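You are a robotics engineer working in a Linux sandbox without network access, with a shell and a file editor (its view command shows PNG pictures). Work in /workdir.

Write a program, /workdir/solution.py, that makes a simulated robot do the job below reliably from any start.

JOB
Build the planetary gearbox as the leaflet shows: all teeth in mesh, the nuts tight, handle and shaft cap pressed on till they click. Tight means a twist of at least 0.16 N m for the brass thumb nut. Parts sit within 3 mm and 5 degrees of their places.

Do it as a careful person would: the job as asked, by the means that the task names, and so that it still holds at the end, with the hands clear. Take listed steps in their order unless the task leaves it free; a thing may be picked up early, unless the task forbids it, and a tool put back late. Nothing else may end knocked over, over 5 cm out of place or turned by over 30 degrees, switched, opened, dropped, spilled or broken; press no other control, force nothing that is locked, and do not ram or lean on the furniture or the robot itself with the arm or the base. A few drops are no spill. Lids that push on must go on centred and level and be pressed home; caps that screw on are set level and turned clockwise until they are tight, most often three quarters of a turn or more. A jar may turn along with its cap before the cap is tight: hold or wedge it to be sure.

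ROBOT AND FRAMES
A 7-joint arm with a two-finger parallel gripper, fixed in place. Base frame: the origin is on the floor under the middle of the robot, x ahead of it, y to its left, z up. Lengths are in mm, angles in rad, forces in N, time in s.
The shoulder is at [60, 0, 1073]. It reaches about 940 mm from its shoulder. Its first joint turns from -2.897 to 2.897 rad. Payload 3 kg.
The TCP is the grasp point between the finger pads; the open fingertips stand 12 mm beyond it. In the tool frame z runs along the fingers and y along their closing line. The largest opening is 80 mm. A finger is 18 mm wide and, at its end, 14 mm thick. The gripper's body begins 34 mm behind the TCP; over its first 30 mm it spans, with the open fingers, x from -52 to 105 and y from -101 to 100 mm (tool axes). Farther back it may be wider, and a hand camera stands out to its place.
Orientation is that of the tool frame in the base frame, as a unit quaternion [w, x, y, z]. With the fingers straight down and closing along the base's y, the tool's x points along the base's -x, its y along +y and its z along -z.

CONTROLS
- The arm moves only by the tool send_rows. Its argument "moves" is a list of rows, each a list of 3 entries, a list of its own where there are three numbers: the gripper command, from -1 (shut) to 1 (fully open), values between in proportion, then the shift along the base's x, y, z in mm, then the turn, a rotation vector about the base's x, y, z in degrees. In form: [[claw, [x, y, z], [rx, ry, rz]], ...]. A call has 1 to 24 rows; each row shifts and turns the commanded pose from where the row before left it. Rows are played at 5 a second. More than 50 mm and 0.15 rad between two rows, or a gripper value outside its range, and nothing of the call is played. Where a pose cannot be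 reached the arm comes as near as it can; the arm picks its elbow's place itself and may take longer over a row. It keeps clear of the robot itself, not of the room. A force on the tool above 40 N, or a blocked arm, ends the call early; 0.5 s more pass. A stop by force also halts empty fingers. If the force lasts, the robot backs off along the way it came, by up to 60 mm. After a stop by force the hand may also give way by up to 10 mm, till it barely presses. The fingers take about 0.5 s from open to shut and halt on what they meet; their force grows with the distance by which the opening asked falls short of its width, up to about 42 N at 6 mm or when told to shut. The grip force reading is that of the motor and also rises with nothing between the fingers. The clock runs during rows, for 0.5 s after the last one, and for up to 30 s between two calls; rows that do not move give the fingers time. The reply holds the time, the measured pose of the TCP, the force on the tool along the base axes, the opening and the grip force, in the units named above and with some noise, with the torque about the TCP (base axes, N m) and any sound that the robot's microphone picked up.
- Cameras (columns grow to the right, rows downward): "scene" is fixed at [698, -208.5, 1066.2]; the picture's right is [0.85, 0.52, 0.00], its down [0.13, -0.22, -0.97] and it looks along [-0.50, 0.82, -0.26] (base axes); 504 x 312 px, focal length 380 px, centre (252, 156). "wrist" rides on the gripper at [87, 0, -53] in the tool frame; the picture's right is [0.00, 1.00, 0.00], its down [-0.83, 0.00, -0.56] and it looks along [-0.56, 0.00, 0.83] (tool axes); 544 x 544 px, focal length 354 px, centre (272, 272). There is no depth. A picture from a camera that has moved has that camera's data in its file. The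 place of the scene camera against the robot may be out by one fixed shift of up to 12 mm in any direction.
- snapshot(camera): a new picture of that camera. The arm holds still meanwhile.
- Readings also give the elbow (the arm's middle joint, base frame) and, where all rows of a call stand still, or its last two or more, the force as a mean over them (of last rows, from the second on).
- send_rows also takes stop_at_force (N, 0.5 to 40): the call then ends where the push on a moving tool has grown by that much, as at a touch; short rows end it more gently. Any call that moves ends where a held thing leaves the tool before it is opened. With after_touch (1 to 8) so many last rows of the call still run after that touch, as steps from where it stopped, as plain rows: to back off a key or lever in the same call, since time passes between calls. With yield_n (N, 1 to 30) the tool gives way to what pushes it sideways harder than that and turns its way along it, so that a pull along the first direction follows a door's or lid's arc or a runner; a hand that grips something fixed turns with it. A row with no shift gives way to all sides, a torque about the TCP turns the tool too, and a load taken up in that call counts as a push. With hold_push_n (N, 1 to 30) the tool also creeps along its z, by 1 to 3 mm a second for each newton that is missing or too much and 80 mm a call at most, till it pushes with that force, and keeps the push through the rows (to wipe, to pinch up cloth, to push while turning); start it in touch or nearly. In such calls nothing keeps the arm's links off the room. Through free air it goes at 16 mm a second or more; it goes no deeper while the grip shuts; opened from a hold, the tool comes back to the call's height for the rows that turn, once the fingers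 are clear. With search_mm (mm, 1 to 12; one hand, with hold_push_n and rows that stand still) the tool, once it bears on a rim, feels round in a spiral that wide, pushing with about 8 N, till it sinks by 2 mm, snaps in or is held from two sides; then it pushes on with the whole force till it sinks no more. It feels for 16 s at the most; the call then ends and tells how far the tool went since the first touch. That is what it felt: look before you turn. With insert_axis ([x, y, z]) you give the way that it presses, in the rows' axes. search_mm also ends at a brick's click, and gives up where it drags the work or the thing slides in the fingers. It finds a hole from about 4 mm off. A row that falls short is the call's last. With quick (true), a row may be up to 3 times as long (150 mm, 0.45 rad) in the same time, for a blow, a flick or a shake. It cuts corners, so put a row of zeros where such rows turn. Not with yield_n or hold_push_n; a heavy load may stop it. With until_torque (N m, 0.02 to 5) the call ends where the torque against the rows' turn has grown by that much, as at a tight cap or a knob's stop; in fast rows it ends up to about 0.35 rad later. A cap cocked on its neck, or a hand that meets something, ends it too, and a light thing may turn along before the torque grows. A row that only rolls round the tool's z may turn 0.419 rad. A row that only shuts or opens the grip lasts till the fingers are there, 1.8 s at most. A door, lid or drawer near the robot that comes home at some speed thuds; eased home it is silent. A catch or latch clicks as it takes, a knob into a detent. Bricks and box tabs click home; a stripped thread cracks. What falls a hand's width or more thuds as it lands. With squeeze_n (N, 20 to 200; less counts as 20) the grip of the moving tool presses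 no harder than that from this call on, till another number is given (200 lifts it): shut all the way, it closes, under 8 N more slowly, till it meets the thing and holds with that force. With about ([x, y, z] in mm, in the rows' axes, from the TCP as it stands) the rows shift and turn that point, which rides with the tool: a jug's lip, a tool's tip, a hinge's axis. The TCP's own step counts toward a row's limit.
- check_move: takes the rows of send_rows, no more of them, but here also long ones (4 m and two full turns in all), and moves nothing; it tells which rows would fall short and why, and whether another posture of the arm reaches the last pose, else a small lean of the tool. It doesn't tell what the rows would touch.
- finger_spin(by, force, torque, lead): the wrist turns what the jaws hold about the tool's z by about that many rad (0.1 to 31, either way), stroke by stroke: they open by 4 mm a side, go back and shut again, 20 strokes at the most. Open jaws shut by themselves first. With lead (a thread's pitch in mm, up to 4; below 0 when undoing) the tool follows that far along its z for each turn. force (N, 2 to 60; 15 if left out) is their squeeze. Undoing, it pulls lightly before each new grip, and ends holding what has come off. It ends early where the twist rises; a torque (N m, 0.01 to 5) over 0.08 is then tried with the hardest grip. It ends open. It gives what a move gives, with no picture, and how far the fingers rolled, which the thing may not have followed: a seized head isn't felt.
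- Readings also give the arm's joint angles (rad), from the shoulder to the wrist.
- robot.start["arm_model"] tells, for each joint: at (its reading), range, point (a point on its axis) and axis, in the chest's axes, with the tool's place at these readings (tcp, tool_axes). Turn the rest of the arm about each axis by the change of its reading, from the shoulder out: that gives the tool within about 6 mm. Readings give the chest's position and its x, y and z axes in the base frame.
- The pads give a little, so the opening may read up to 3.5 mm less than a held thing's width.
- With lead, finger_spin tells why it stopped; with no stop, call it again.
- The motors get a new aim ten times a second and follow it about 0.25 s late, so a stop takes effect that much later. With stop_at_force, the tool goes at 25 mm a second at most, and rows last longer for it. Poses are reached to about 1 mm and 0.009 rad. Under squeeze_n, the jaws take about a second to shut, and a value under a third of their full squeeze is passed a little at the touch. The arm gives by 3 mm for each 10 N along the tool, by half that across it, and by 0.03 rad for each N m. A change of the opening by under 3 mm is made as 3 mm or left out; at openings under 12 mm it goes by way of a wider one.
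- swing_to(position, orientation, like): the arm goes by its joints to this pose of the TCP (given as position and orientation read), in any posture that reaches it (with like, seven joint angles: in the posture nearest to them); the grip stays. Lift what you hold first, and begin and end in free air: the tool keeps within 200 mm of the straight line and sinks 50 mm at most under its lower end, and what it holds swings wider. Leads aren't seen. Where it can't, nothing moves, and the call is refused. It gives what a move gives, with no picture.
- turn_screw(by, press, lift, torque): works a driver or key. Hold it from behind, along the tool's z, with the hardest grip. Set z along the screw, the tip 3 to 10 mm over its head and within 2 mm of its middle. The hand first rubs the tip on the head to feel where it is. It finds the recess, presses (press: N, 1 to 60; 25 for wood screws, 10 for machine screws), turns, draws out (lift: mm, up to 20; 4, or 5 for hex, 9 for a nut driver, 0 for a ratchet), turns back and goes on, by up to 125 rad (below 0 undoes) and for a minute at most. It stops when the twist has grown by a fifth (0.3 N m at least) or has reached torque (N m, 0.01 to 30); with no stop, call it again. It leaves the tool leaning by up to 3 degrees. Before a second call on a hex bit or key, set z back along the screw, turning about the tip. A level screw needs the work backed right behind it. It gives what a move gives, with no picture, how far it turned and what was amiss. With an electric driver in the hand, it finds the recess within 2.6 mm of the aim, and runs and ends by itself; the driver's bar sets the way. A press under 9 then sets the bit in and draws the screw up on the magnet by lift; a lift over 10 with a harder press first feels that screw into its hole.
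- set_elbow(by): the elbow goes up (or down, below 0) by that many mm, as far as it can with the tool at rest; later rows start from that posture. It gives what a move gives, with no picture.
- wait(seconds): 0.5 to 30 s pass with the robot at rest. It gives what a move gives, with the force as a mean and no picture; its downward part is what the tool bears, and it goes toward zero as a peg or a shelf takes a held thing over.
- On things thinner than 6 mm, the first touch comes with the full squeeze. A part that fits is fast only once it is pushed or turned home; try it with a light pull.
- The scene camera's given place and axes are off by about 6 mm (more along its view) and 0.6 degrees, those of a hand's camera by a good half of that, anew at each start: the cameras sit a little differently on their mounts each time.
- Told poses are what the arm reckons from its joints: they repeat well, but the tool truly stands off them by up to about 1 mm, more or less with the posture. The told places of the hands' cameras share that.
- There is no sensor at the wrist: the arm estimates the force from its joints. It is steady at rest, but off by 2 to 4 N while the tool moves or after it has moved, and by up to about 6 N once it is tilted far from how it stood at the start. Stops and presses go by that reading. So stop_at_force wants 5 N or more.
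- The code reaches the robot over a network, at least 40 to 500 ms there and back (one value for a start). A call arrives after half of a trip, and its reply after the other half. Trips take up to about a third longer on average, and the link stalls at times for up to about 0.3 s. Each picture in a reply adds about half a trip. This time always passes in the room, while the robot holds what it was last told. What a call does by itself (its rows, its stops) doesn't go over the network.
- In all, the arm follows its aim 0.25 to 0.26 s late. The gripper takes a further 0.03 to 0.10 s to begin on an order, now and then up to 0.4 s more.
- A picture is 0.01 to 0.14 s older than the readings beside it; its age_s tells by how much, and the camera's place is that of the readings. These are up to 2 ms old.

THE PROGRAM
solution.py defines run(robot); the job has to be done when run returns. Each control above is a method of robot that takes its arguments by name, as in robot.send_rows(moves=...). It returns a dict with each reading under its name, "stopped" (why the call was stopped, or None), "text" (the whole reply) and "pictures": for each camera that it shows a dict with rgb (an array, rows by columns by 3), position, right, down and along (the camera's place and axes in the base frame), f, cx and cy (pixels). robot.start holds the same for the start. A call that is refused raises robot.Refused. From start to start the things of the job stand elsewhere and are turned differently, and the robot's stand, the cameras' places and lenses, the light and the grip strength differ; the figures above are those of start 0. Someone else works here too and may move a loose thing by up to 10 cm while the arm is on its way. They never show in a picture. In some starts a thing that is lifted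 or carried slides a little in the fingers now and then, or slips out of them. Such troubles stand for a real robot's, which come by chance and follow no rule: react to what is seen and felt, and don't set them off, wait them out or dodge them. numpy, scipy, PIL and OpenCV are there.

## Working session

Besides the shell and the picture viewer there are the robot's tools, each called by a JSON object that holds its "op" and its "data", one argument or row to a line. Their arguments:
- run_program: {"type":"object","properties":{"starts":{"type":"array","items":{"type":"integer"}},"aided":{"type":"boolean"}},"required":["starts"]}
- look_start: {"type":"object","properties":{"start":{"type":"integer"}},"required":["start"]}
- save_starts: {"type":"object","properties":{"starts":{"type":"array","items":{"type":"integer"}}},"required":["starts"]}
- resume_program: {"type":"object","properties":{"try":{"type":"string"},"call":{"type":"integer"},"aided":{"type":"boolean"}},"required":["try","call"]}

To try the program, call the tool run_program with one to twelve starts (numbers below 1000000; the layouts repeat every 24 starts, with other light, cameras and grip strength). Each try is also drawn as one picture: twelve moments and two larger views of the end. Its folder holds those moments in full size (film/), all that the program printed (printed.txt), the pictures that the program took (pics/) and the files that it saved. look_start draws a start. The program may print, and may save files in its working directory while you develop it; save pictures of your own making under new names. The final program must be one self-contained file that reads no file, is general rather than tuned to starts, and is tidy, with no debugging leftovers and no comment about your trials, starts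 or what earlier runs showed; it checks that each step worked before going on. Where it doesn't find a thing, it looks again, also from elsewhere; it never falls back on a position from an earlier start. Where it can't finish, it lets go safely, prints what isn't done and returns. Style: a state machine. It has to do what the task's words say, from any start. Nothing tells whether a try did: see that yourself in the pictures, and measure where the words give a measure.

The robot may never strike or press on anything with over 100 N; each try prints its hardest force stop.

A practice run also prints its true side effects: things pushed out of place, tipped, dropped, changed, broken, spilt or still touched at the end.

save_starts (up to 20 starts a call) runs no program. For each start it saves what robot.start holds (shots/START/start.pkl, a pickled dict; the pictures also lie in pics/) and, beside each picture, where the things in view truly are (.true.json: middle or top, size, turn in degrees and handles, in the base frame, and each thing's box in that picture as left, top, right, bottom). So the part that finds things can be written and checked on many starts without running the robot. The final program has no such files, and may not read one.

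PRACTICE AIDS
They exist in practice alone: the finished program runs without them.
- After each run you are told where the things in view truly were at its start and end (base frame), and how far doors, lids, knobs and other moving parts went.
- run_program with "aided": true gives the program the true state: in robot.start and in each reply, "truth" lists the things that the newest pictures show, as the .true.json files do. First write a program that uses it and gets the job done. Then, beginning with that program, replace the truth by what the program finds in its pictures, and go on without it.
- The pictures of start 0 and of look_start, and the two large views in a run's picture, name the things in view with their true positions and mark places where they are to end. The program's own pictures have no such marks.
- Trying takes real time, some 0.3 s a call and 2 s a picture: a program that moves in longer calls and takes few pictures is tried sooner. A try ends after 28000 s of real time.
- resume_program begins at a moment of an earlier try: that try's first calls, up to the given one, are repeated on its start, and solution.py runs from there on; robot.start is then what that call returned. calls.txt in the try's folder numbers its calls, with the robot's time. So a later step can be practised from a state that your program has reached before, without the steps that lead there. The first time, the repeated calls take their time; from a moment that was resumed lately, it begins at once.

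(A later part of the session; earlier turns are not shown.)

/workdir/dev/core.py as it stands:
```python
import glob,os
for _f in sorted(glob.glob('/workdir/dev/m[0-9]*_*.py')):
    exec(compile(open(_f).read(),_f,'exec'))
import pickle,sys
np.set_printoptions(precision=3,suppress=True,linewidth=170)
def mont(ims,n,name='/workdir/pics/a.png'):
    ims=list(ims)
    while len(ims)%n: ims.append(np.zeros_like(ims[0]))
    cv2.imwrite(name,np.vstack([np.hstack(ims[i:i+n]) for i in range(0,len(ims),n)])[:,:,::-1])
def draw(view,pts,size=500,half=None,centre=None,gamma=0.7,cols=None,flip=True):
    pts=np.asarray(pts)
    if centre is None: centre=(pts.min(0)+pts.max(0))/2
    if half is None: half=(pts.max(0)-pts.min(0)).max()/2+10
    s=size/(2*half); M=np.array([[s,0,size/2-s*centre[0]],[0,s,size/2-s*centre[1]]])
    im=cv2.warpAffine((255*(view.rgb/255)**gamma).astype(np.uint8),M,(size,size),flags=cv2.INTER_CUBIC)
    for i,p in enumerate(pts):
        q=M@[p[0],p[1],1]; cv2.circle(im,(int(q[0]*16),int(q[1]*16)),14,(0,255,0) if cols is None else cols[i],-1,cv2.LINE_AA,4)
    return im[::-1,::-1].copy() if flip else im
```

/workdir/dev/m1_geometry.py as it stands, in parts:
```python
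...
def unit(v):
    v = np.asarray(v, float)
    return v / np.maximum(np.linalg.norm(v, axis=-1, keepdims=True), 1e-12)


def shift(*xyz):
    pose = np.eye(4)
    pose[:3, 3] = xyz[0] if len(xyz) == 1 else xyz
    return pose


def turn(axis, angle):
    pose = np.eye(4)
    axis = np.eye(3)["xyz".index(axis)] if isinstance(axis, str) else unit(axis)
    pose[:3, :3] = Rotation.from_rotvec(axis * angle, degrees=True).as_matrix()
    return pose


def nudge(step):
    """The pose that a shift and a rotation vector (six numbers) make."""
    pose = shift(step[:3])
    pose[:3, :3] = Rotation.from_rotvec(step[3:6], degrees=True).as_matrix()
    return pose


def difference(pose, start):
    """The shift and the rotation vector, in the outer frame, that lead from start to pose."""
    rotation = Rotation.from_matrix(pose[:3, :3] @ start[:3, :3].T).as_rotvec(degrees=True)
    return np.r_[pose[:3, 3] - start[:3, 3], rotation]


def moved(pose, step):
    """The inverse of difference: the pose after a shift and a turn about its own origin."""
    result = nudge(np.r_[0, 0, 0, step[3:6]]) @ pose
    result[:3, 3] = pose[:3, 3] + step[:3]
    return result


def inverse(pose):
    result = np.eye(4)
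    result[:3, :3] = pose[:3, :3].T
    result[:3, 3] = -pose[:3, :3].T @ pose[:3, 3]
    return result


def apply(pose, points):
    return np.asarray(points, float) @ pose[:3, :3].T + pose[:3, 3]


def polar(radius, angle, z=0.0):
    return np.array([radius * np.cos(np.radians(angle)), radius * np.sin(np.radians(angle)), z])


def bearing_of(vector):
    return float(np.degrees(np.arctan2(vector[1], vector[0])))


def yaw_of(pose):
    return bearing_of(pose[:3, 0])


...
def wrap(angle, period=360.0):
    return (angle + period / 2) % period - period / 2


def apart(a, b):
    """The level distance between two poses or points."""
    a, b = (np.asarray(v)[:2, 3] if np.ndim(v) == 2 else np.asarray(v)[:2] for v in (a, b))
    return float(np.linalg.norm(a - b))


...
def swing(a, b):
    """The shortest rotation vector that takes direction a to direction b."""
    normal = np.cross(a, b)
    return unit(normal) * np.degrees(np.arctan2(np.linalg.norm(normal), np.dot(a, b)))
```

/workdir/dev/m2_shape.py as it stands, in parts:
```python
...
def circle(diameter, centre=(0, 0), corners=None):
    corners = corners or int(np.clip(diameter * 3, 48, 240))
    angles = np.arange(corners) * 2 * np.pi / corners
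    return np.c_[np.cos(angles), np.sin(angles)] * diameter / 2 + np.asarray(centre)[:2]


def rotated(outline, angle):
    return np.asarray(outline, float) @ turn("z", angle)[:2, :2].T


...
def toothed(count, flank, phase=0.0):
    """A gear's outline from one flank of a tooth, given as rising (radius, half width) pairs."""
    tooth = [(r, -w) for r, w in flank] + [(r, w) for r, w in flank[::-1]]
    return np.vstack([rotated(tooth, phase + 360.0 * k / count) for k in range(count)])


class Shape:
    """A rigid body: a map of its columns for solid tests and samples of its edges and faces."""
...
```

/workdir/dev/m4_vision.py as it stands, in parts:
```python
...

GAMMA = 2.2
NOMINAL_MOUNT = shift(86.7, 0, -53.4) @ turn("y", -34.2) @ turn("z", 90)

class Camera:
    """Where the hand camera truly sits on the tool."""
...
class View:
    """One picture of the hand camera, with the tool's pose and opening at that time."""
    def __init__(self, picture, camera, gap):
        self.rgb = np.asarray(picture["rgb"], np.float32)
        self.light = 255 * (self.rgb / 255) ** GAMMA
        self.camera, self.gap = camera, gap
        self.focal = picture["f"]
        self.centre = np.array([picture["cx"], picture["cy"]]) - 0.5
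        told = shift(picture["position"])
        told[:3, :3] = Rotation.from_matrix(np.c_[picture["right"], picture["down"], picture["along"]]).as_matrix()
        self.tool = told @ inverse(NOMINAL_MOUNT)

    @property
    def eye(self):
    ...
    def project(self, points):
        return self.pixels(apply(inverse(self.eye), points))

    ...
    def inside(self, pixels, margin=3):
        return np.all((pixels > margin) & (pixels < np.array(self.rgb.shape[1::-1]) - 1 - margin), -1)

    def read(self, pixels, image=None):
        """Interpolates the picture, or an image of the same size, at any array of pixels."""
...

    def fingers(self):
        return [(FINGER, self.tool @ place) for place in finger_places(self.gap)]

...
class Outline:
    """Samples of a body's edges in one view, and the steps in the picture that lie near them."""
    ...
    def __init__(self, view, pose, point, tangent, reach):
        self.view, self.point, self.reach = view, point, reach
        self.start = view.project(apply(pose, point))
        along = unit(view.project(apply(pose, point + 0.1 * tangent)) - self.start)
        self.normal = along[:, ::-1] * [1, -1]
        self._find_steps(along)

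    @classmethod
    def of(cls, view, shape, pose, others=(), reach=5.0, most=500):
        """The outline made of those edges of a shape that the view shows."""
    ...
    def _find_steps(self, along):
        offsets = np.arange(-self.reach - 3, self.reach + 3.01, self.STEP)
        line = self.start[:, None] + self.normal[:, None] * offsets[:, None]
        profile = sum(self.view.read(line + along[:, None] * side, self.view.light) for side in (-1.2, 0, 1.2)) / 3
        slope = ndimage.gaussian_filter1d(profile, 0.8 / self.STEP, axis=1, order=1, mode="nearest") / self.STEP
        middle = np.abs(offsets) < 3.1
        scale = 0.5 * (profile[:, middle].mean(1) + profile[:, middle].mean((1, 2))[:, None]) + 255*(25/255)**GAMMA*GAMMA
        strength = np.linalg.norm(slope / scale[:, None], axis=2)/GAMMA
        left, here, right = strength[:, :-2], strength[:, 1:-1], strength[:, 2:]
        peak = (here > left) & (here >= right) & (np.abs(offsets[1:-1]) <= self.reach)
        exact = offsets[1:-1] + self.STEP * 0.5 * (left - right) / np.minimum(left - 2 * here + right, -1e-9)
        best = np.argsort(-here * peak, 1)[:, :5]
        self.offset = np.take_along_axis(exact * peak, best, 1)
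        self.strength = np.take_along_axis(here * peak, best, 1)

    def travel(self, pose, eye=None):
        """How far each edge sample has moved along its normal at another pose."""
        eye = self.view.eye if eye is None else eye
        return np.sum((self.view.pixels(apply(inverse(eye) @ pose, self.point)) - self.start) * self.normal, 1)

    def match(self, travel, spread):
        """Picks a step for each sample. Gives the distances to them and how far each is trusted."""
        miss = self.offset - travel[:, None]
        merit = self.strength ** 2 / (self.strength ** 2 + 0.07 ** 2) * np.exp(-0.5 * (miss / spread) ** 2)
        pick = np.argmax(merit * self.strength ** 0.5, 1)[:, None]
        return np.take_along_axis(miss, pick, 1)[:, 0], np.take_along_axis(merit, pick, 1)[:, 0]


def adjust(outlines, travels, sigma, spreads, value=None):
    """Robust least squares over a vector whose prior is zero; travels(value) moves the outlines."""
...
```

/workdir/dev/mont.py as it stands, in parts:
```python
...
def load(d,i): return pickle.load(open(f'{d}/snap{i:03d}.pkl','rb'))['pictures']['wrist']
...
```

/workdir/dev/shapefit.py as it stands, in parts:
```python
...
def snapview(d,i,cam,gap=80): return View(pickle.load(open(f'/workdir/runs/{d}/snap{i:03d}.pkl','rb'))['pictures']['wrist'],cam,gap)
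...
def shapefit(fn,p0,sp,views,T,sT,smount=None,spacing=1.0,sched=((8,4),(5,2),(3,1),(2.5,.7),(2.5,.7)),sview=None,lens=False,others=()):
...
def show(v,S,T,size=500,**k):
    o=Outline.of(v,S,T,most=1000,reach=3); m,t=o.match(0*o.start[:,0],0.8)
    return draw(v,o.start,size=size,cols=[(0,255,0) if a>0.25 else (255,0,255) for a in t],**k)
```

```bash
cd /workdir; cat > dev/m3_parts.py <<'EOF'


# ----------------------------------------------------------------------------------------------
# The parts, each in its own frame: z from its underside, x along its first arm, lug or tooth.
# ----------------------------------------------------------------------------------------------

THIRDS = (0, 120, 240)
POST_RADIUS, PIN_RADIUS, CRANK_RADIUS = 74.0, 36.0, 40.0
TEETH = toothed(12, [(13.1, 1.6), (17, 1.8), (20.85, 0.5)])


def rod(diameter, bottom, top, centre=(0, 0)):
    return circle(diameter, centre), bottom, top


def rods(diameter, bottom, top, radius):
    return [rod(diameter, bottom, top, polar(radius, angle)) for angle in THIRDS]


def spokes(length, bottom, top):
    return [(rotated(box(0, length, -7.9, 7.9), angle), bottom, top) for angle in THIRDS]


def hexagon(across, bottom, top):
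    return rotated(circle(across / np.cos(np.pi / 6), corners=6), 30), bottom, top


FOOT = Shape([rod(175.6, 1.5, 12), rod(7.63, 12, 85.9), *rods(15.6, 12, 25.8, POST_RADIUS),
              *rods(7.63, 25.8, 60.4, POST_RADIUS), *rods(5.9, 60.4, 72.3, POST_RADIUS)], spacing=1.5)
COLLAR = Shape([rod(21.8, 0.2, 7.8)], [rod(8.7, 0.2, 7.8)], spacing=0.7)
CARRIER = Shape([rod(25.6, 0.2, 5.8), *spokes(43.8, 0.2, 5.8), *rods(7.65, 5.8, 23.3, PIN_RADIUS)], [rod(8.3, 0.2, 5.8)])
BEARING = Shape([rod(21.8, 0.1, 6.9)], [rod(8.5, 0.1, 6.9)], spacing=0.7,
                marks=[(circle(d), z, facing) for d in (11.2, 18.4) for z, facing in ((0.1, -1), (6.9, 1))])
RING = Shape([rod(131.6, 0.15, 13.85), *rods(21.6, 0.15, 13.85, POST_RADIUS)],
             [(toothed(36, [(51.8, 3.9), (57, 2.0)], 5), 0.15, 13.85), *rods(9.8, 0.15, 13.85, POST_RADIUS)])
PLANET = Shape([(TEETH, 0.3, 11.8), rod(28.3, 0.3, 12.9), rod(19.55, 12.9, 23.3)],
               [rod(22.4, 0.3, 7), rod(9.8, 7, 23.3)], spacing=0.8)
SUN = Shape([(TEETH, 0.2, 12.4), rod(28.3, 0.2, 13.4), rod(20, 13.4, 37.2), hexagon(15, 37.2, 49.3)],
            [rod(8.4, 0.2, 49.3)], spacing=0.8)
SLEEVE = Shape([rod(15.85, 0.1, 13.9)], [rod(8.35, 0.1, 13.9)], spacing=0.7)
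BRIDGE = Shape([rod(37.5, 0.25, 7.75), *spokes(POST_RADIUS, 0.25, 7.75), *rods(21.7, 0.25, 7.75, POST_RADIUS)],
               [rod(22.5, 0.25, 7.75), *rods(9.8, 0.25, 7.75, POST_RADIUS)])
NUT = Shape([rod(14, 0.1, 2.8), rod(23.2, 2.8, 12.8)], [rod(6.6, 0.1, 12.8)], spacing=0.7)
CRANK = Shape([rod(26.9, 0.1, 10), (box(-34.7, 48.75, -7.9, 7.9), 0.1, 10), rod(28.2, 0.1, 14.5, (-34.7, 0)),
               rod(6.9, 10, 23.2, (CRANK_RADIUS, 0))], [hexagon(15.7, 0.1, 10)])
CAP = Shape([rod(17.65, 0.1, 12.3)], [rod(8, 0.1, 10)], spacing=0.7)
HANDLE = Shape([rod(17.4, 0.1, 23.3)], [rod(7, 0.1, 14)], spacing=0.7)

FINGER = Shape([(box(-9.3, 9.3, -0.3, 14.5), -6.5, 12.3)]
               + [(box(-10.5, 10.5, 7.5 + 2.2 * k, 16 + 2 * k), -9.5 - 3 * k, -6.5 - 3 * k) for k in range(9)], spacing=2)
FINGER_LINES = (((9.1, 1.5, 9.75), (9.1, 11.5, 9.75)), ((-9.1, 1.5, -5.15), (-9.1, 6.5, -5.15)),
                ((9.1, 9.38, 8.25), (9.1, 9.49, -3.65)), ((9.1, 14.15, 8.25), (9.1, 14.28, -3.65)))


def finger_places(gap):
    return [turn("z", side) @ shift(0, gap / 2, 0) for side in (0, 180)]


def finger_edges(gap):
    """Points on the fingers' edges that the hand camera sees, and their directions (tool frame)."""
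    point = np.vstack([np.linspace(a, b, 16) for a, b in FINGER_LINES]) + [0, gap / 2, 0]
    tangent = np.vstack([np.tile(unit(np.subtract(b, a)), (16, 1)) for a, b in FINGER_LINES])
    return np.vstack([point, point * [1, -1, 1]]), np.vstack([tangent, tangent * [1, -1, 1]])
EOF
python - <<'EOF'
import re
s=open('/workdir/dev/m4_vision.py').read()
s=s.replace("""        scale = 0.5 * (profile[:, middle].mean(1) + profile[:, middle].mean((1, 2))[:, None]) + 255*(25/255)**GAMMA*GAMMA
        strength = np.linalg.norm(slope / scale[:, None], axis=2)/GAMMA
""","""        scale = 0.5 * (profile[:, middle].mean(1) + profile[:, middle].mean((1, 2))[:, None]) + DARK
        strength = np.linalg.norm(slope / scale[:, None], axis=2) / GAMMA
""").replace("GAMMA = 2.2\n","GAMMA, DARK = 2.2, 3.4\n")
s=s.replace("""        self.tool = told @ inverse(NOMINAL_MOUNT)
""","""        self.tool = told @ inverse(NOMINAL_MOUNT)
        self._slopes = None
""")
s=s.replace("""    def fingers(self):""","""    def contrast(self, pixels, normal):
        \"\"\"How clear a step the picture has at the pixels, along the normals, from 0 to 1.\"\"\"
        if self._slopes is None:
            soft = cv2.GaussianBlur(self.rgb, (0, 0), 0.8)
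            scale = 0.5 * (soft + soft.mean(2, keepdims=True)) + 25
            self._slopes = [cv2.Sobel(soft, cv2.CV_32F, dx, 1 - dx) / 8 / scale for dx in (1, 0)]
        across, down = (self.read(pixels, image) for image in self._slopes)
        wanted = np.sum((across * normal[..., :1] + down * normal[..., 1:]) ** 2, -1)
        total = np.sum(across ** 2 + down ** 2, -1)
        return wanted ** 2 / ((total + 1e-9) * (total + 0.06 ** 2))

    def fingers(self):""")
s+='''

def fit(shape, pose, views, sigma, others=(), reach=5.0):
    """Refines a body's pose in the views. Gives it with the share of its edges that were found."""
    start, found = pose, 0.0
    for spread in (reach / 2, (reach / 2 + 0.7) / 2.5, 0.7):
        outlines = [Outline.of(view, shape, pose, others, max(2.5, 2 * spread)) for view in views]
        if sum(len(outline.point) for outline in outlines) < 12:
            return start, 0.0

        def travels(step):
            return [outline.travel(moved(start, step)) for outline in outlines]
        step, _ = adjust(outlines, travels, sigma, spread * np.array([1.3, 1.1, 1, 0.9]), difference(pose, start))
        pose = moved(start, step)
        found = np.concatenate([o.match(t, 0.8)[1] for o, t in zip(outlines, travels(step))]).mean()
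    return pose, float(found)


def scan(shape, poses, shifts, views, others=(), most=120):
    """Scores each of the poses under each of the shifts by the contrast along its edges."""
    scores = np.zeros((len(poses), len(shifts)))
    for score, pose in zip(scores, poses):
        count = 0
        for view in views:
            outline = Outline.of(view, shape, pose, others, 0, most)
            pixels = view.project(apply(pose, outline.point) + shifts[:, None])
            score += (view.contrast(pixels, outline.normal) * view.inside(pixels)).sum(1)
            count += len(outline.point)
        score /= max(count, 20)
    return scores


def grid(reach, step):
    """Level shifts on a square grid, within a circle."""
    line = np.arange(-np.ceil(reach / step), np.ceil(reach / step) + 1) * step
    shifts = np.array([(x, y, 0) for x in line for y in line])
    return shifts[np.linalg.norm(shifts, axis=1) <= reach + step / 2]


def best_of(shape, poses, shifts, views, others=()):
    scores = scan(shape, poses, shifts, views, others)
    i, k = np.unravel_index(np.argmax(scores), scores.shape)
    return shift(shifts[k]) @ poses[i], float(scores[i, k])


def calibrate(camera, views, foot):
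    """Fits the camera's mount to the fingers and to the foot seen from several sides. Gives the foot's pose."""
    sigma = [5, 5, 2, 0.3, 0.3, 3] + [5, 5, 5, 0.6, 0.6, 0.6]
    start, value = foot, np.r_[np.zeros(6), difference(camera.mount, NOMINAL_MOUNT)]
    for spread in (6, 4, 2.5, 1.5, 1, 0.7, 0.7):
        bodies = [Outline.of(view, FOOT, foot, (), max(3, 2 * spread)) for view in views]
        fingers = [Outline(view, view.tool, *finger_edges(view.gap), max(3, 3 * spread)) for view in views]

        def travels(v):
            mount = moved(NOMINAL_MOUNT, v[6:])
            return ([o.travel(moved(start, v[:6]), o.view.tool @ mount) for o in bodies]
                    + [o.travel(o.view.tool, o.view.tool @ mount) for o in fingers])
        value, _ = adjust(bodies + fingers, travels, sigma, [spread] * 4, value)
        foot, camera.mount = moved(start, value[:6]), moved(NOMINAL_MOUNT, value[6:])
    return foot
'''
s=s.replace("""        self._find_steps(along)
""","""        if reach:
            self._find_steps(along)
""")
open('/workdir/dev/m4_vision.py','w').write(s)
EOF
cat > dev/t7.py <<'EOF'
exec(open('/workdir/dev/shapefit.py').read())
import time
ims=[]
for st in range(12):
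    t=time.time()
    cam=Camera(); d=f'004_start{st}'
    S=pickle.load(open(f'/workdir/runs/{d}/snap001.pkl','rb'))
    tr=[x for x in S['truth'] if x['name']=='gearbox foot'][0]
    views=[snapview(d,i,cam) for i in (1,2,3,4)]
    T=shift(tr['centre'][0],tr['centre'][1],740)@turn('z',tr['yaw']+90)
    T=shift(3,-4,0)@T@turn('z',3)
    F=calibrate(cam,views,T)
    F2,q=fit(FOOT,F,views,[1,1,1,.2,.2,1],reach=2)
    print(st,difference(F,shift(tr['centre'][0],tr['centre'][1],740)@turn('z',tr['yaw']+90)).round(2),difference(cam.mount,NOMINAL_MOUNT).round(2),round(q,2),views[0].focal,round(time.time()-t,1))
    ims.append(show(views[0],FOOT,F,size=330))
mont(ims,4)
EOF
python dev/t7.py
```

```text
0 [ 0.04  0.08 -0.5  -0.11  0.09 -0.38] [ 3.4   1.64  1.34 -0.08 -0.15 -0.26] 0.78 354.0 0.5
1 [ 1.58 -1.22  5.24  1.16  0.77 -0.71] [-1.46  5.34  4.68  0.8  -1.    2.39] 0.51 354.0 0.4
2 [ 0.85 -0.42  0.27 -0.07 -0.01 -0.11] [-0.85  1.52 -2.43  0.13 -0.5   0.17] 0.83 354.0 0.4
3 [-1.19  1.17  0.66 -0.89  0.29  1.5 ] [ 1.2  -3.26  2.96  0.33 -0.76 -0.88] 0.67 354.0 0.4
4 [ 0.21 -1.44  2.3   0.61  0.4   2.41] [ 0.09 -1.03  3.01 -1.07 -1.71 -0.75] 0.46 354.0 0.4
5 [-0.73  0.79 -1.32 -0.02 -0.04  1.52] [ 2.19 -0.25 -5.47 -0.29 -0.16 -0.99] 0.85 354.0 0.4
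6 [-1.36 -0.67 -1.78  0.05  0.25 -0.35] [-1.1  -2.24 -0.17  0.22  0.45 -0.02] 0.71 354.0 0.4
7 [ 0.96  0.06 -0.5   0.02 -0.11 -0.02] [ 2.27 -1.08 -0.26  0.4  -0.11 -0.05] 0.82 354.0 0.4
8 [-1.24 -0.49 -0.65 -0.19  0.13  0.13] [ 4.58 -2.14 -3.19 -0.18 -0.05  0.38] 0.85 354.0 0.4
9 [-0.86 -0.08 -1.72 -0.6   1.52 -0.36] [ 2.37  1.41 -1.33  1.59 -0.78  0.85] 0.55 354.0 0.4
10 [ 0.46  0.37 -0.33  0.08  0.05 -0.04] [ 5.68 -1.17 -4.08 -0.21 -0.11  0.53] 0.81 354.0 0.4
11 [ 0.31 -0.49 -0.48 -0.05  0.   -0.52] [-0.94  1.48 -3.22 -0.11 -0.12 -0.01] 0.78 354.0 0.4
```

```bash
cd /workdir; python - <<'EOF'
s=open('/workdir/dev/m4_vision.py').read()
i=s.index("def calibrate(")
s=s[:i]+'''def sight_fingers(camera, views):
    """Finds roughly where the camera sits from where the fingers show in the views."""
    best = np.zeros(3)
    for reach, step in ((9, 1.0), (1, 0.25)):
        line = np.arange(-reach, reach + 0.01, step)
        shifts = best + np.array(list(itertools.product(line, line, line)))
        scores = -0.002 * np.sum(shifts ** 2, 1)
        for view in views:
            point, tangent = (values[::2] for values in finger_edges(view.gap))
            pixels = view.pixels(apply(inverse(NOMINAL_MOUNT), point - shifts[:, None]))
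            normal = Outline(view, view.tool, point, tangent, 0).normal
            scores += view.contrast(pixels, normal).sum(1) / len(views)
        best = shifts[np.argmax(scores)]
    camera.mount = shift(best) @ NOMINAL_MOUNT


def calibrate(camera, views, foot):
    """Fits the camera's mount to the fingers and to the foot seen from several sides. Gives the foot's pose."""
    sigma = [5, 5, 1, 0.1, 0.1, 3] + [5, 5, 5, 0.5, 0.5, 0.5]
    start, value = foot, np.r_[np.zeros(6), difference(camera.mount, NOMINAL_MOUNT)]
    for spread in (4, 3, 2, 1.5, 1, 0.7, 0.7):
        bodies = [Outline.of(view, FOOT, foot, (), max(3, 2 * spread)) for view in views]
        fingers = [Outline(view, view.tool, *finger_edges(view.gap), 3) for view in views]

        def travels(v):
            mount = moved(NOMINAL_MOUNT, v[6:])
            return ([o.travel(moved(start, v[:6]), o.view.tool @ mount) for o in bodies]
                    + [o.travel(o.view.tool, o.view.tool @ mount) for o in fingers])
        value, _ = adjust(bodies + fingers, travels, sigma, [spread] * 4, value)
        foot, camera.mount = moved(start, value[:6]), moved(NOMINAL_MOUNT, value[6:])
    return foot
'''
open('/workdir/dev/m4_vision.py','w').write(s)
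s=open('/workdir/dev/t7.py').read()
s=s.replace("    F=calibrate(cam,views,T)","""    sight_fingers(cam,views); m0=difference(cam.mount,NOMINAL_MOUNT)[:3]
    T,_=best_of(FOOT,[T@turn('z',a) for a in range(-60,60,2)],grid(12,1.5),views[:1])
    F=calibrate(cam,views,T)""").replace("views[0].focal,","m0,")
open('/workdir/dev/t7.py','w').write(s)
EOF
python dev/t7.py
```

```text
0 [ 0.04  0.09 -0.5  -0.1   0.09 -0.41] [ 3.39  1.62  1.34 -0.08 -0.15 -0.27] 0.78 [3.25 2.25 1.  ] 1.1
1 [-0.11  0.03 -0.23  0.02  0.03 -0.41] [-5.79 -2.57  9.28 -0.16 -0.1  -0.11] 0.84 [-5.75 -2.25  9.  ] 0.9
2 [ 0.85 -0.41  0.26 -0.06 -0.01 -0.11] [-0.85  1.52 -2.43  0.13 -0.5   0.17] 0.83 [-1.25  1.   -3.25] 0.9
3 [-1.43  0.   -1.07 -0.14  0.12  1.1 ] [-3.01 -5.43  3.89 -0.26  0.03 -0.62] 0.64 [-2.75 -4.    3.75] 0.9
4 [ 0.35 -1.37 -1.03 -0.09  0.02  0.06] [-4.35  3.53  4.2  -0.27 -0.67  0.05] 0.72 [-4.75  3.5   3.  ] 0.9
5 [-0.12  0.44 -0.34 -0.1   0.01  0.12] [ 2.16  2.73 -6.49 -0.1  -0.16  0.42] 0.87 [ 2.    2.   -6.75] 0.9
6 [-1.35 -0.67 -1.75  0.04  0.2  -0.33] [-1.1  -2.29 -0.16  0.21  0.45 -0.04] 0.71 [-0.5  -2.25  0.5 ] 0.9
7 [ 0.96  0.07 -0.49  0.02 -0.1   0.  ] [ 2.27 -1.09 -0.26  0.4  -0.11 -0.05] 0.82 [ 2.25 -1.25 -0.5 ] 0.9
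8 [-1.24 -0.48 -0.65 -0.16  0.11  0.14] [ 4.58 -2.16 -3.19 -0.18 -0.05  0.38] 0.85 [ 5.   -2.75 -3.5 ] 0.9
9 [-0.74  1.67 -0.04  0.03  0.17  0.78] [-1.72 -4.17  0.45  0.24 -0.29 -0.16] 0.6 [-2. -4.  0.] 0.9
10 [ 0.48  0.36 -0.33  0.07  0.05 -0.05] [ 5.68 -1.2  -4.07 -0.21 -0.12  0.52] 0.81 [ 5.75 -2.   -4.25] 0.9
11 [ 0.31 -0.48 -0.48 -0.05  0.   -0.52] [-0.94  1.48 -3.22 -0.11 -0.12 -0.01] 0.78 [-1.   1.5 -3.5] 0.9
```

View /workdir/pics/a.png

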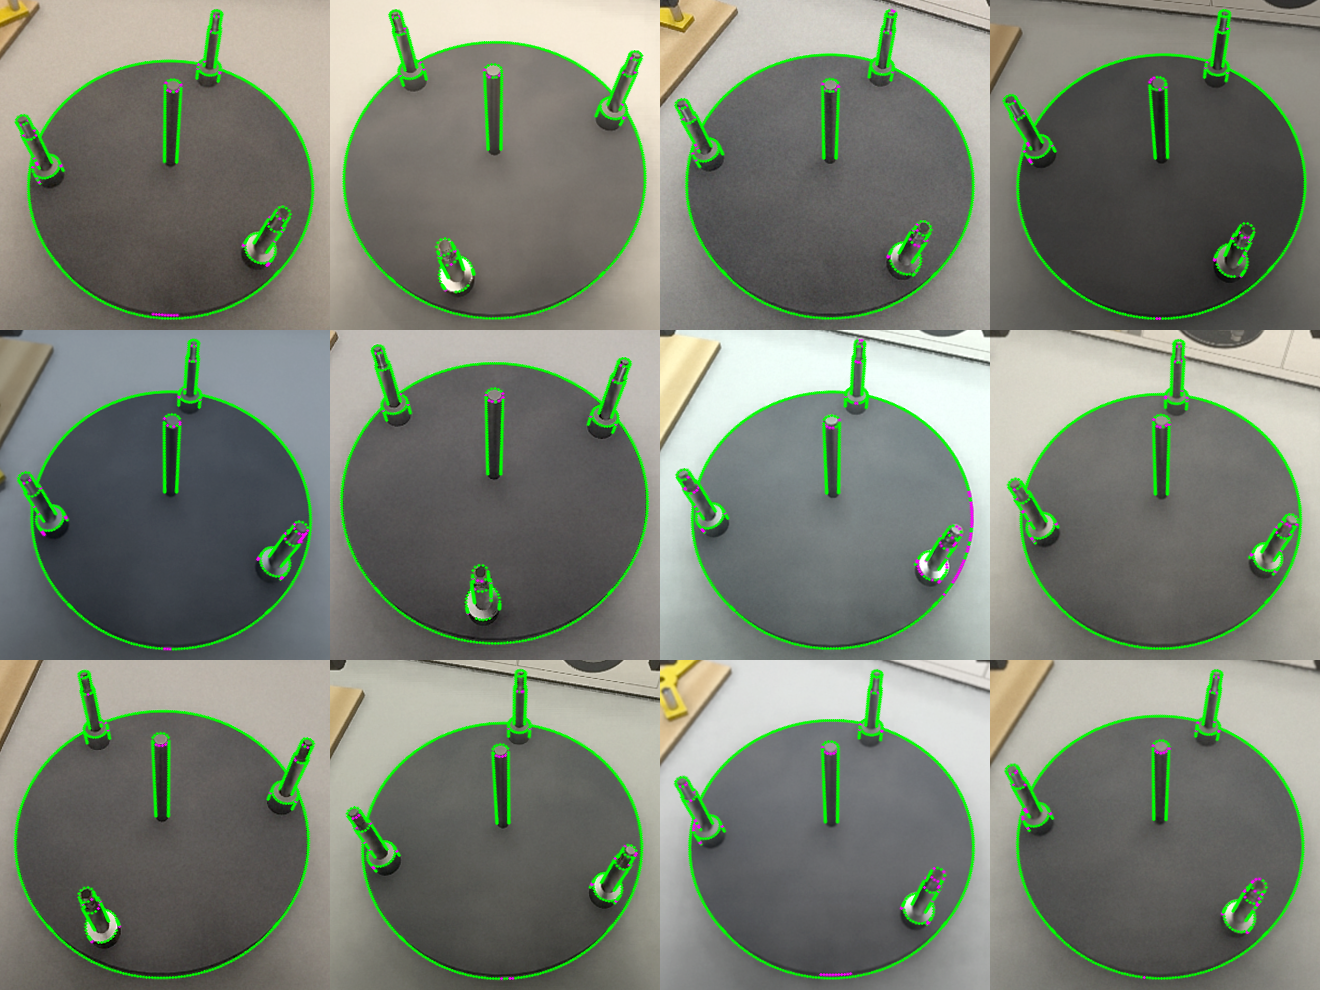

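```bash
cd /workdir; sed -i 's/for reach, step in ((9, 1.0), (1, 0.25)):/for reach, step in ((13, 1.0), (1, 0.25)):/' dev/m4_vision.py; cat > dev/t8.py <<'EOF'
exec(open('/workdir/dev/shapefit.py').read())
for st in range(12):
    cam=Camera(); d=f'004_start{st}'
    S=pickle.load(open(f'/workdir/runs/{d}/snap001.pkl','rb'))
    tr=[x for x in S['truth'] if x['name']=='gearbox foot'][0]
    views=[snapview(d,i,cam) for i in (1,2,3,4)]
    T=shift(tr['centre'][0],tr['centre'][1],740)@turn('z',tr['yaw']+90)
    sight_fingers(cam,views)
    T,_=best_of(FOOT,[T@turn('z',a) for a in range(-6,6,2)],grid(8,1.5),views[:1])
    F=calibrate(cam,views,T)
    start=F; value=np.zeros(12+2+24); m0=cam.mount.copy()
    for spread in (2,1.5,1,.7,.7):
        bodies=[Outline.of(v,FOOT,F,(),4) for v in views]
        fingers=[Outline(v,v.tool,*finger_edges(v.gap),3) for v in views]
        def travels(v):
            mount=moved(m0,v[6:12]); r=[]
            for w in views: w.focal=354+v[12]
            for i,o in enumerate(bodies+fingers):
                t=o.travel(moved(start,v[:6]),moved(o.view.tool,v[14+6*i:20+6*i])@mount) if i<4 else o.travel(o.view.tool,o.view.tool@mount)
                rr=(o.start-o.view.centre); r.append(t+np.sum(rr*o.normal,1)*(rr**2).sum(1)/354**2*0.01*v[13])
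            return r
        value,C=adjust(bodies+fingers,travels,[3,3,1,.1,.1,1]+[2]*3+[.5]*3+[8,5]+[.3,.3,.3,.05,.05,.05]*4,[spread]*4,value)
        tr_=travels(value); q=np.concatenate([o.match(t,.8)[1] for o,t in zip(bodies,tr_)]).mean()
    print(st,'df %.1f k %.2f'%(value[12],value[13]),np.sqrt(np.diag(C))[12:14].round(2),round(q,2),'mount',value[6:12].round(2),'viewerr',np.abs(value[14:].reshape(4,6)).max(0).round(2))
EOF
python dev/t8.py
```

```text
0 df -1.2 k -0.09 [0.8  0.21] 0.83 mount [-0.13 -0.1   0.4  -0.03 -0.07 -0.04] viewerr [0.38 0.14 0.21 0.01 0.03 0.04]
1 df -0.4 k 0.19 [0.85 0.19] 0.86 mount [ 0.01  0.09  0.02  0.03 -0.01  0.04] viewerr [0.09 0.04 0.16 0.01 0.01 0.03]
2 df -1.3 k -0.37 [0.8  0.21] 0.86 mount [-0.21  0.01  0.5  -0.01 -0.06  0.01] viewerr [0.08 0.24 0.26 0.02 0.02 0.01]
3 df -0.8 k -0.10 [0.79 0.2 ] 0.81 mount [-0.1   1.13  0.07  0.34  0.05  0.44] viewerr [0.73 0.65 0.06 0.03 0.05 0.02]
4 df -1.1 k -0.26 [0.88 0.21] 0.82 mount [-0.2   0.44  0.4   0.13 -0.05  0.18] viewerr [0.58 0.13 0.38 0.02 0.03 0.08]
5 df -1.6 k -0.66 [0.86 0.25] 0.87 mount [-0.29  0.12  0.74  0.02 -0.1   0.04] viewerr [0.15 0.2  0.14 0.02 0.02 0.02]
6 df -1.1 k -0.69 [0.81 0.21] 0.84 mount [-0.12 -0.53  0.87 -0.15 -0.23 -0.2 ] viewerr [0.24 0.55 0.79 0.04 0.02 0.06]
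7 df -1.3 k -0.40 [0.84 0.23] 0.84 mount [-0.2   0.11  0.56  0.04 -0.09  0.04] viewerr [0.16 0.17 0.17 0.02 0.01 0.01]
8 df -2.3 k -0.45 [0.83 0.23] 0.86 mount [-0.35  0.06  0.87  0.01 -0.11  0.03] viewerr [0.11 0.06 0.29 0.01 0.01 0.01]
9 df -3.6 k -0.34 [0.94 0.25] 0.67 mount [-0.55  0.19  0.92  0.05 -0.03  0.07] viewerr [0.36 0.38 0.28 0.05 0.03 0.06]
10 df -2.1 k -0.48 [0.85 0.23] 0.82 mount [-0.32  0.12  0.85  0.03 -0.12  0.05] viewerr [0.13 0.05 0.12 0.01 0.01 0.01]
11 df -2.0 k -0.51 [0.83 0.23] 0.79 mount [-0.28  0.03  0.8   0.01 -0.13  0.01] viewerr [0.11 0.11 0.15 0.02 0.02 0.01]
```

```bash
cd /workdir; cat > dev/m5_arm.py <<'EOF'


# ----------------------------------------------------------------------------------------------
# The arm.
# ----------------------------------------------------------------------------------------------

FINGERS_DOWN = np.diag([-1.0, 1.0, -1.0, 1.0])
FINGERTIP = 12.0


def hand(position, yaw, lean=0.0):
    """A pose of the tool whose camera looks toward yaw, with the fingers leant that way."""
    return shift(position) @ turn("z", yaw) @ turn("y", -lean) @ FINGERS_DOWN


class Arm:
    """Moves the tool between poses and keeps the newest readings."""

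    def __init__(self, robot):
        self.robot, self.camera = robot, Camera()
        self.shoulder = np.add(robot.start["chest position"], robot.start["arm_model"]["point"][0])
        self._read(robot.start)
        self.aim, self.opening = self.pose, 80.0

    def _read(self, reply):
        self.reply = reply
        self.pose = shift(reply["position"])
        self.pose[:3, :3] = Rotation.from_quat(np.roll(reply["orientation"], -1)).as_matrix()
        self.gap, self.force = reply["finger_gap"], np.array(reply["force"], float)

    def call(self, control, **arguments):
        """Uses a control that leaves the tool where it sees fit."""
        self._read(getattr(self.robot, control)(**arguments))
        note(control, {k: v for k, v in arguments.items() if k != "moves"}, brief(self.reply))  # dev
        self.aim = self.pose
        return self.reply

    def look(self):
        return keep(View(self.robot.snapshot(camera="wrist")["pictures"]["wrist"], self.camera, self.gap))

    def play(self, poses, **options):
        """Sends the tool through the poses. Tells whether it came to the last one unhindered."""
        for first in range(0, len(poses), 24):
            chunk = poses[first:first + 24]
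            steps = [difference(pose, before) for before, pose in zip([self.aim] + chunk, chunk)]
            self.call("send_rows", moves=[[self.opening / 40 - 1, s[:3].tolist(), s[3:].tolist()] for s in steps], **options)
            error = difference(chunk[-1], self.pose)
            note("   miss", error.round(2))  # dev
            if self.reply["stopped"] or np.linalg.norm(error[:3]) > 8 or np.linalg.norm(error[3:]) > 3:
                return False
            self.aim = chunk[-1]
        return True

    def line(self, goal, stride=30.0, **options):
        """Goes straight to a near pose."""
        step = difference(goal, self.aim)
        count = int(max(np.linalg.norm(step[:3]) / stride, np.linalg.norm(step[3:]) / 6)) + 1
        return self.play([moved(self.aim, step * (k + 1) / count) for k in range(count)], **options)

    def trim(self, goal, stride=30.0, **options):
        """Like line, but makes up for the distance by which the tool now stands off its aim."""
        return self.line(moved(self.aim, difference(goal, self.pose)), stride, **options)

    def rise(self, height, stride=25.0, **options):
        return self.line(shift(0, 0, height) @ self.aim, stride, **options)

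    def grip(self, opening):
        self.opening = float(np.clip(opening, 0, 80))
        return self.play([self.aim])

    def bearing(self, point):
        return bearing_of(point - self.shoulder)

    def range(self, point):
        return apart(point, self.shoulder)

    def around(self, distance, bearing, height):
        return np.r_[self.shoulder[:2], 0] + polar(distance, bearing, height)

    def posture(self, pose):
        """A pose as range, bearing, height, the wrist's roll and the tool's lean."""
        position = pose[:3, 3]
        local = turn("z", -self.bearing(position)) @ pose
        lean = swing(-UP, local[:3, 2])
        roll = yaw_of(nudge(np.r_[0, 0, 0, -lean]) @ local @ FINGERS_DOWN)
        return np.r_[self.range(position), self.bearing(position), position[2], 45 + wrap(roll - 45), lean[:2]]

    def pose_of(self, posture):
        return (shift(self.around(*posture[:3])) @ turn("z", posture[1]) @ nudge(np.r_[0, 0, 0, posture[4:], 0])
                @ hand(np.zeros(3), posture[3]))

    def slack(self, pose):
        """How many mm the arm has to spare at a pose, and how many degrees of the wrist's roll."""
        wrist = apply(pose, [0, 0, -207]) - self.shoulder
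        along = wrist @ pose[:3, 2]
        across = np.linalg.norm(wrist - along * pose[:3, 2])
        return 719 - np.hypot(along, across - 88), 164 - abs(self.posture(pose)[3] - 45)

    def travel(self, goal, height=None):
        """Goes to any pose: up to the height, round the shoulder and down again."""
        start, end = self.posture(self.aim), self.posture(goal)
        corners = [start, end]
        if height is not None:
            corners[1:1] = [np.r_[p[:2], max(p[2], height), p[3:]] for p in (start, end)]
        poses = []
        for a, b in zip(corners, corners[1:]):
            change = np.abs(b - a)
            length = np.hypot(np.hypot(change[0], change[2]), np.radians(change[1]) * max(a[0], b[0]))
            angle = np.hypot(abs(b[1] + b[3] - a[1] - a[3]), np.linalg.norm(change[4:])) + 0.5 * change[1]
            count = int(np.ceil(max(length / 36, angle / 7.5) - 0.01))
            poses += [self.pose_of(a + (b - a) * (k + 1) / count) for k in range(count)]
        return self.play(poses or [goal])
EOF
cat > dev/devhead.py <<'EOF'
import pickle as _pickle
_LOG=[None]; VIEWS=[]
np.set_printoptions(precision=2,suppress=True,linewidth=200)
def note(*a):
    if _LOG[0] is None: _LOG[0]=open('log.txt','a')
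    print(*a,file=_LOG[0],flush=True)
def brief(r):
    skip=('clock','position','orientation','force','ft_torque','finger_gap','gripper_force','joint angles','elbow','chest','joints allow')
    extra=[l for l in r['text'].split('\n') if not l.startswith(skip) and l.strip()]
    return 't%.1f p%s F%s T%s gap%.1f q7 %.2f %s'%(r['clock'],r['position'],r['force'],r['ft_torque'],r['finger_gap'],r['joint angles'][6],' | '.join(extra)[:600])
def keep(view):
    view.number=len(VIEWS); VIEWS.append(view)
    _pickle.dump(dict(rgb=view.rgb.astype(np.uint8),tool=view.tool,gap=view.gap,f=view.focal,centre=view.centre,mount=view.camera.mount),open('v%03d.pkl'%view.number,'wb'))
    note('VIEW',view.number)
    return view
def mark(view,tag,bodies):
    _pickle.dump((view.number,view.camera.mount,[([k for k,v in globals().items() if v is s and k.isupper()][0],p) for s,p in bodies]),open('m%03d_%s.pkl'%(view.number,tag),'wb'))
EOF
cat > dev/build.py <<'EOF'
"""build.py [extra.py ...] -> /workdir/solution.py (dev build);  build.py final -> clean build"""
import glob,sys,re
final=sys.argv[1:]==['final']
src=''.join(open(f).read() for f in sorted(glob.glob('/workdir/dev/m[0-9]*_*.py')))
if final:
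    src=''.join(l for l in src.splitlines(True) if not l.rstrip().endswith('# dev'))
    src=re.sub(r'return keep\((.*)\)\n',r'return \1\n',src)
else:
    src+='\n'+open('/workdir/dev/devhead.py').read()+''.join('\n'+open(f).read() for f in sys.argv[1:])
compile(src,'solution.py','exec')
open('/workdir/solution.py','w').write(src); print(len(src.splitlines()),'lines')
EOF
cat > dev/x1.py <<'EOF'
NAMES={'thrust collar':COLLAR,'planet carrier':CARRIER,'planet bearing':BEARING,'ring gear':RING,'planet gear':PLANET,'sun gear':SUN,'spacer sleeve':SLEEVE,'gearbox bridge':BRIDGE,'brass thumb nut':NUT,'gearbox crank':CRANK,'shaft cap':CAP,'crank handle':HANDLE}
def start_up(robot):
    arm=Arm(robot)
    tr=[t for t in robot.start['truth'] if t['name']=='gearbox foot'][0]
    F=shift(tr['centre'][0],tr['centre'][1],740)@turn('z',tr['yaw']+90)
    az,r=arm.bearing(F[:3,3]),arm.range(F[:3,3]); views=[]
    for y,g in ((-60,80),(0,30),(70,50),(150,80)):
        arm.grip(g); arm.travel(hand(arm.around(r-10,az,900),az+y)); views.append(arm.look())
    sight_fingers(arm.camera,views); F=calibrate(arm.camera,views,F)
    note('foot',F[:3,3],yaw_of(F),'mount',difference(arm.camera.mount,NOMINAL_MOUNT))
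    return arm,F
def run(robot):
    arm,F=start_up(robot)
    az=arm.bearing(F[:3,3]); top=apply(F,[0,0,86])
    arm.grip(0)
    # fingertip on the shaft's top
    arm.travel(hand(top+[0,0,12+10],az),880); arm.rise(-14,1,stop_at_force=6); note('PROBE tip',arm.pose[2,3]-top[2],arm.force); arm.rise(30)
    arm.grip(30)
    # the palm on the shaft's top
    best=max((60+a for a in THIRDS),key=lambda a:-abs(wrap(yaw_of(F)+a-az,180)))
    for x,y in ((0,60),(18,60),(24,60),(28,60),(32,60),(37,60),(-18,60),(-24,60),(-28,60),(-32,60),(-37,60),(-46,60),(24,0),(28,0),(32,0),(36,0),(-24,0),(-28,0),(-32,0),(-36,0),(-46,0),(0,95),(0,106)):
        yaw=yaw_of(F)+best
        if wrap(yaw-az)>100 or wrap(yaw-az)<-90: yaw+=180
        H=hand(np.zeros(3),yaw); p=top-apply(H,[x,y,-34])
        arm.travel(shift(p+[0,0,6])@H,top[2]+20); arm.rise(-18,2,stop_at_force=6)
        note('PROBE',x,y,apply(inverse(arm.pose),top),arm.force,arm.reply['stopped']); arm.rise(10)
    arm.rise(80)
EOF
python dev/build.py dev/x1.py
```

```text
672 lines
```

{"op": "run_program", "data": {
  "starts": [0],
  "aided": true
}}

```text
start 0: the program ran to its end; ended at 153 s after 87 calls; force stops 1, the hardest at 40 N; side effects: none; picture: runs/005_start0/film.png
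truly, at the start (base frame, mm): gearbox foot middle [340.0, 583.0, 783.0], turned -47.0 degrees; thrust collar middle [166.0, 706.0, 752.0], turned 135.0 degrees; planet carrier middle [249.0, 755.0, 760.0], turned -18.0 degrees; ring gear middle [111.0, 844.0, 755.0], turned -43.0 degrees; planet gear middle [-84.0, 781.0, 756.0], turned -99.0 degrees; planet gear middle [23.0, 661.0, 760.0], turned 8.0 degrees; planet bearing middle [76.0, 709.0, 755.0], turned -43.0 degrees; planet gear middle [74.0, 593.0, 760.0], turned 55.0 degrees; sun gear middle [497.0, 483.0, 773.0], turned -101.0 degrees; gearbox bridge middle [581.0, 397.0, 758.0], turned -45.0 degrees; spacer sleeve middle [374.0, 324.0, 755.0], turned -79.0 degrees; spacer sleeve middle [382.0, 375.0, 755.0], turned 143.0 degrees; spacer sleeve middle [473.0, 374.0, 755.0], turned -48.0 degrees; gearbox crank middle [509.0, 287.0, 760.0], turned -45.0 degrees; brass thumb nut middle [328.0, 392.0, 754.0], turned 154.0 degrees; brass thumb nut middle [467.0, 211.0, 754.0], turned 121.0 degrees
truly, at the end (base frame, mm): gearbox foot middle [340.0, 583.0, 783.0], turned -47.0 degrees; thrust collar middle [166.0, 706.0, 752.0], turned 135.0 degrees; planet carrier middle [249.0, 755.0, 760.0], turned -18.0 degrees; ring gear middle [111.0, 844.0, 755.0], turned -43.0 degrees; planet gear middle [-84.0, 781.0, 756.0], turned -99.0 degrees; planet gear middle [23.0, 661.0, 760.0], turned 8.0 degrees; planet gear middle [74.0, 593.0, 760.0], turned 55.0 degrees; sun gear middle [497.0, 483.0, 773.0], turned -101.0 degrees; gearbox bridge middle [581.0, 397.0, 758.0], turned -45.0 degrees; spacer sleeve middle [374.0, 324.0, 755.0], turned -79.0 degrees; spacer sleeve middle [382.0, 375.0, 755.0],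 turned 143.0 degrees; spacer sleeve middle [473.0, 374.0, 755.0], turned -48.0 degrees; gearbox crank middle [509.0, 287.0, 760.0], turned -45.0 degrees; brass thumb nut middle [328.0, 392.0, 754.0], turned 154.0 degrees; brass thumb nut middle [467.0, 211.0, 754.0], turned 121.0 degrees; brass thumb nut middle [429.0, 303.0, 754.0], turned 110.0 degrees
```

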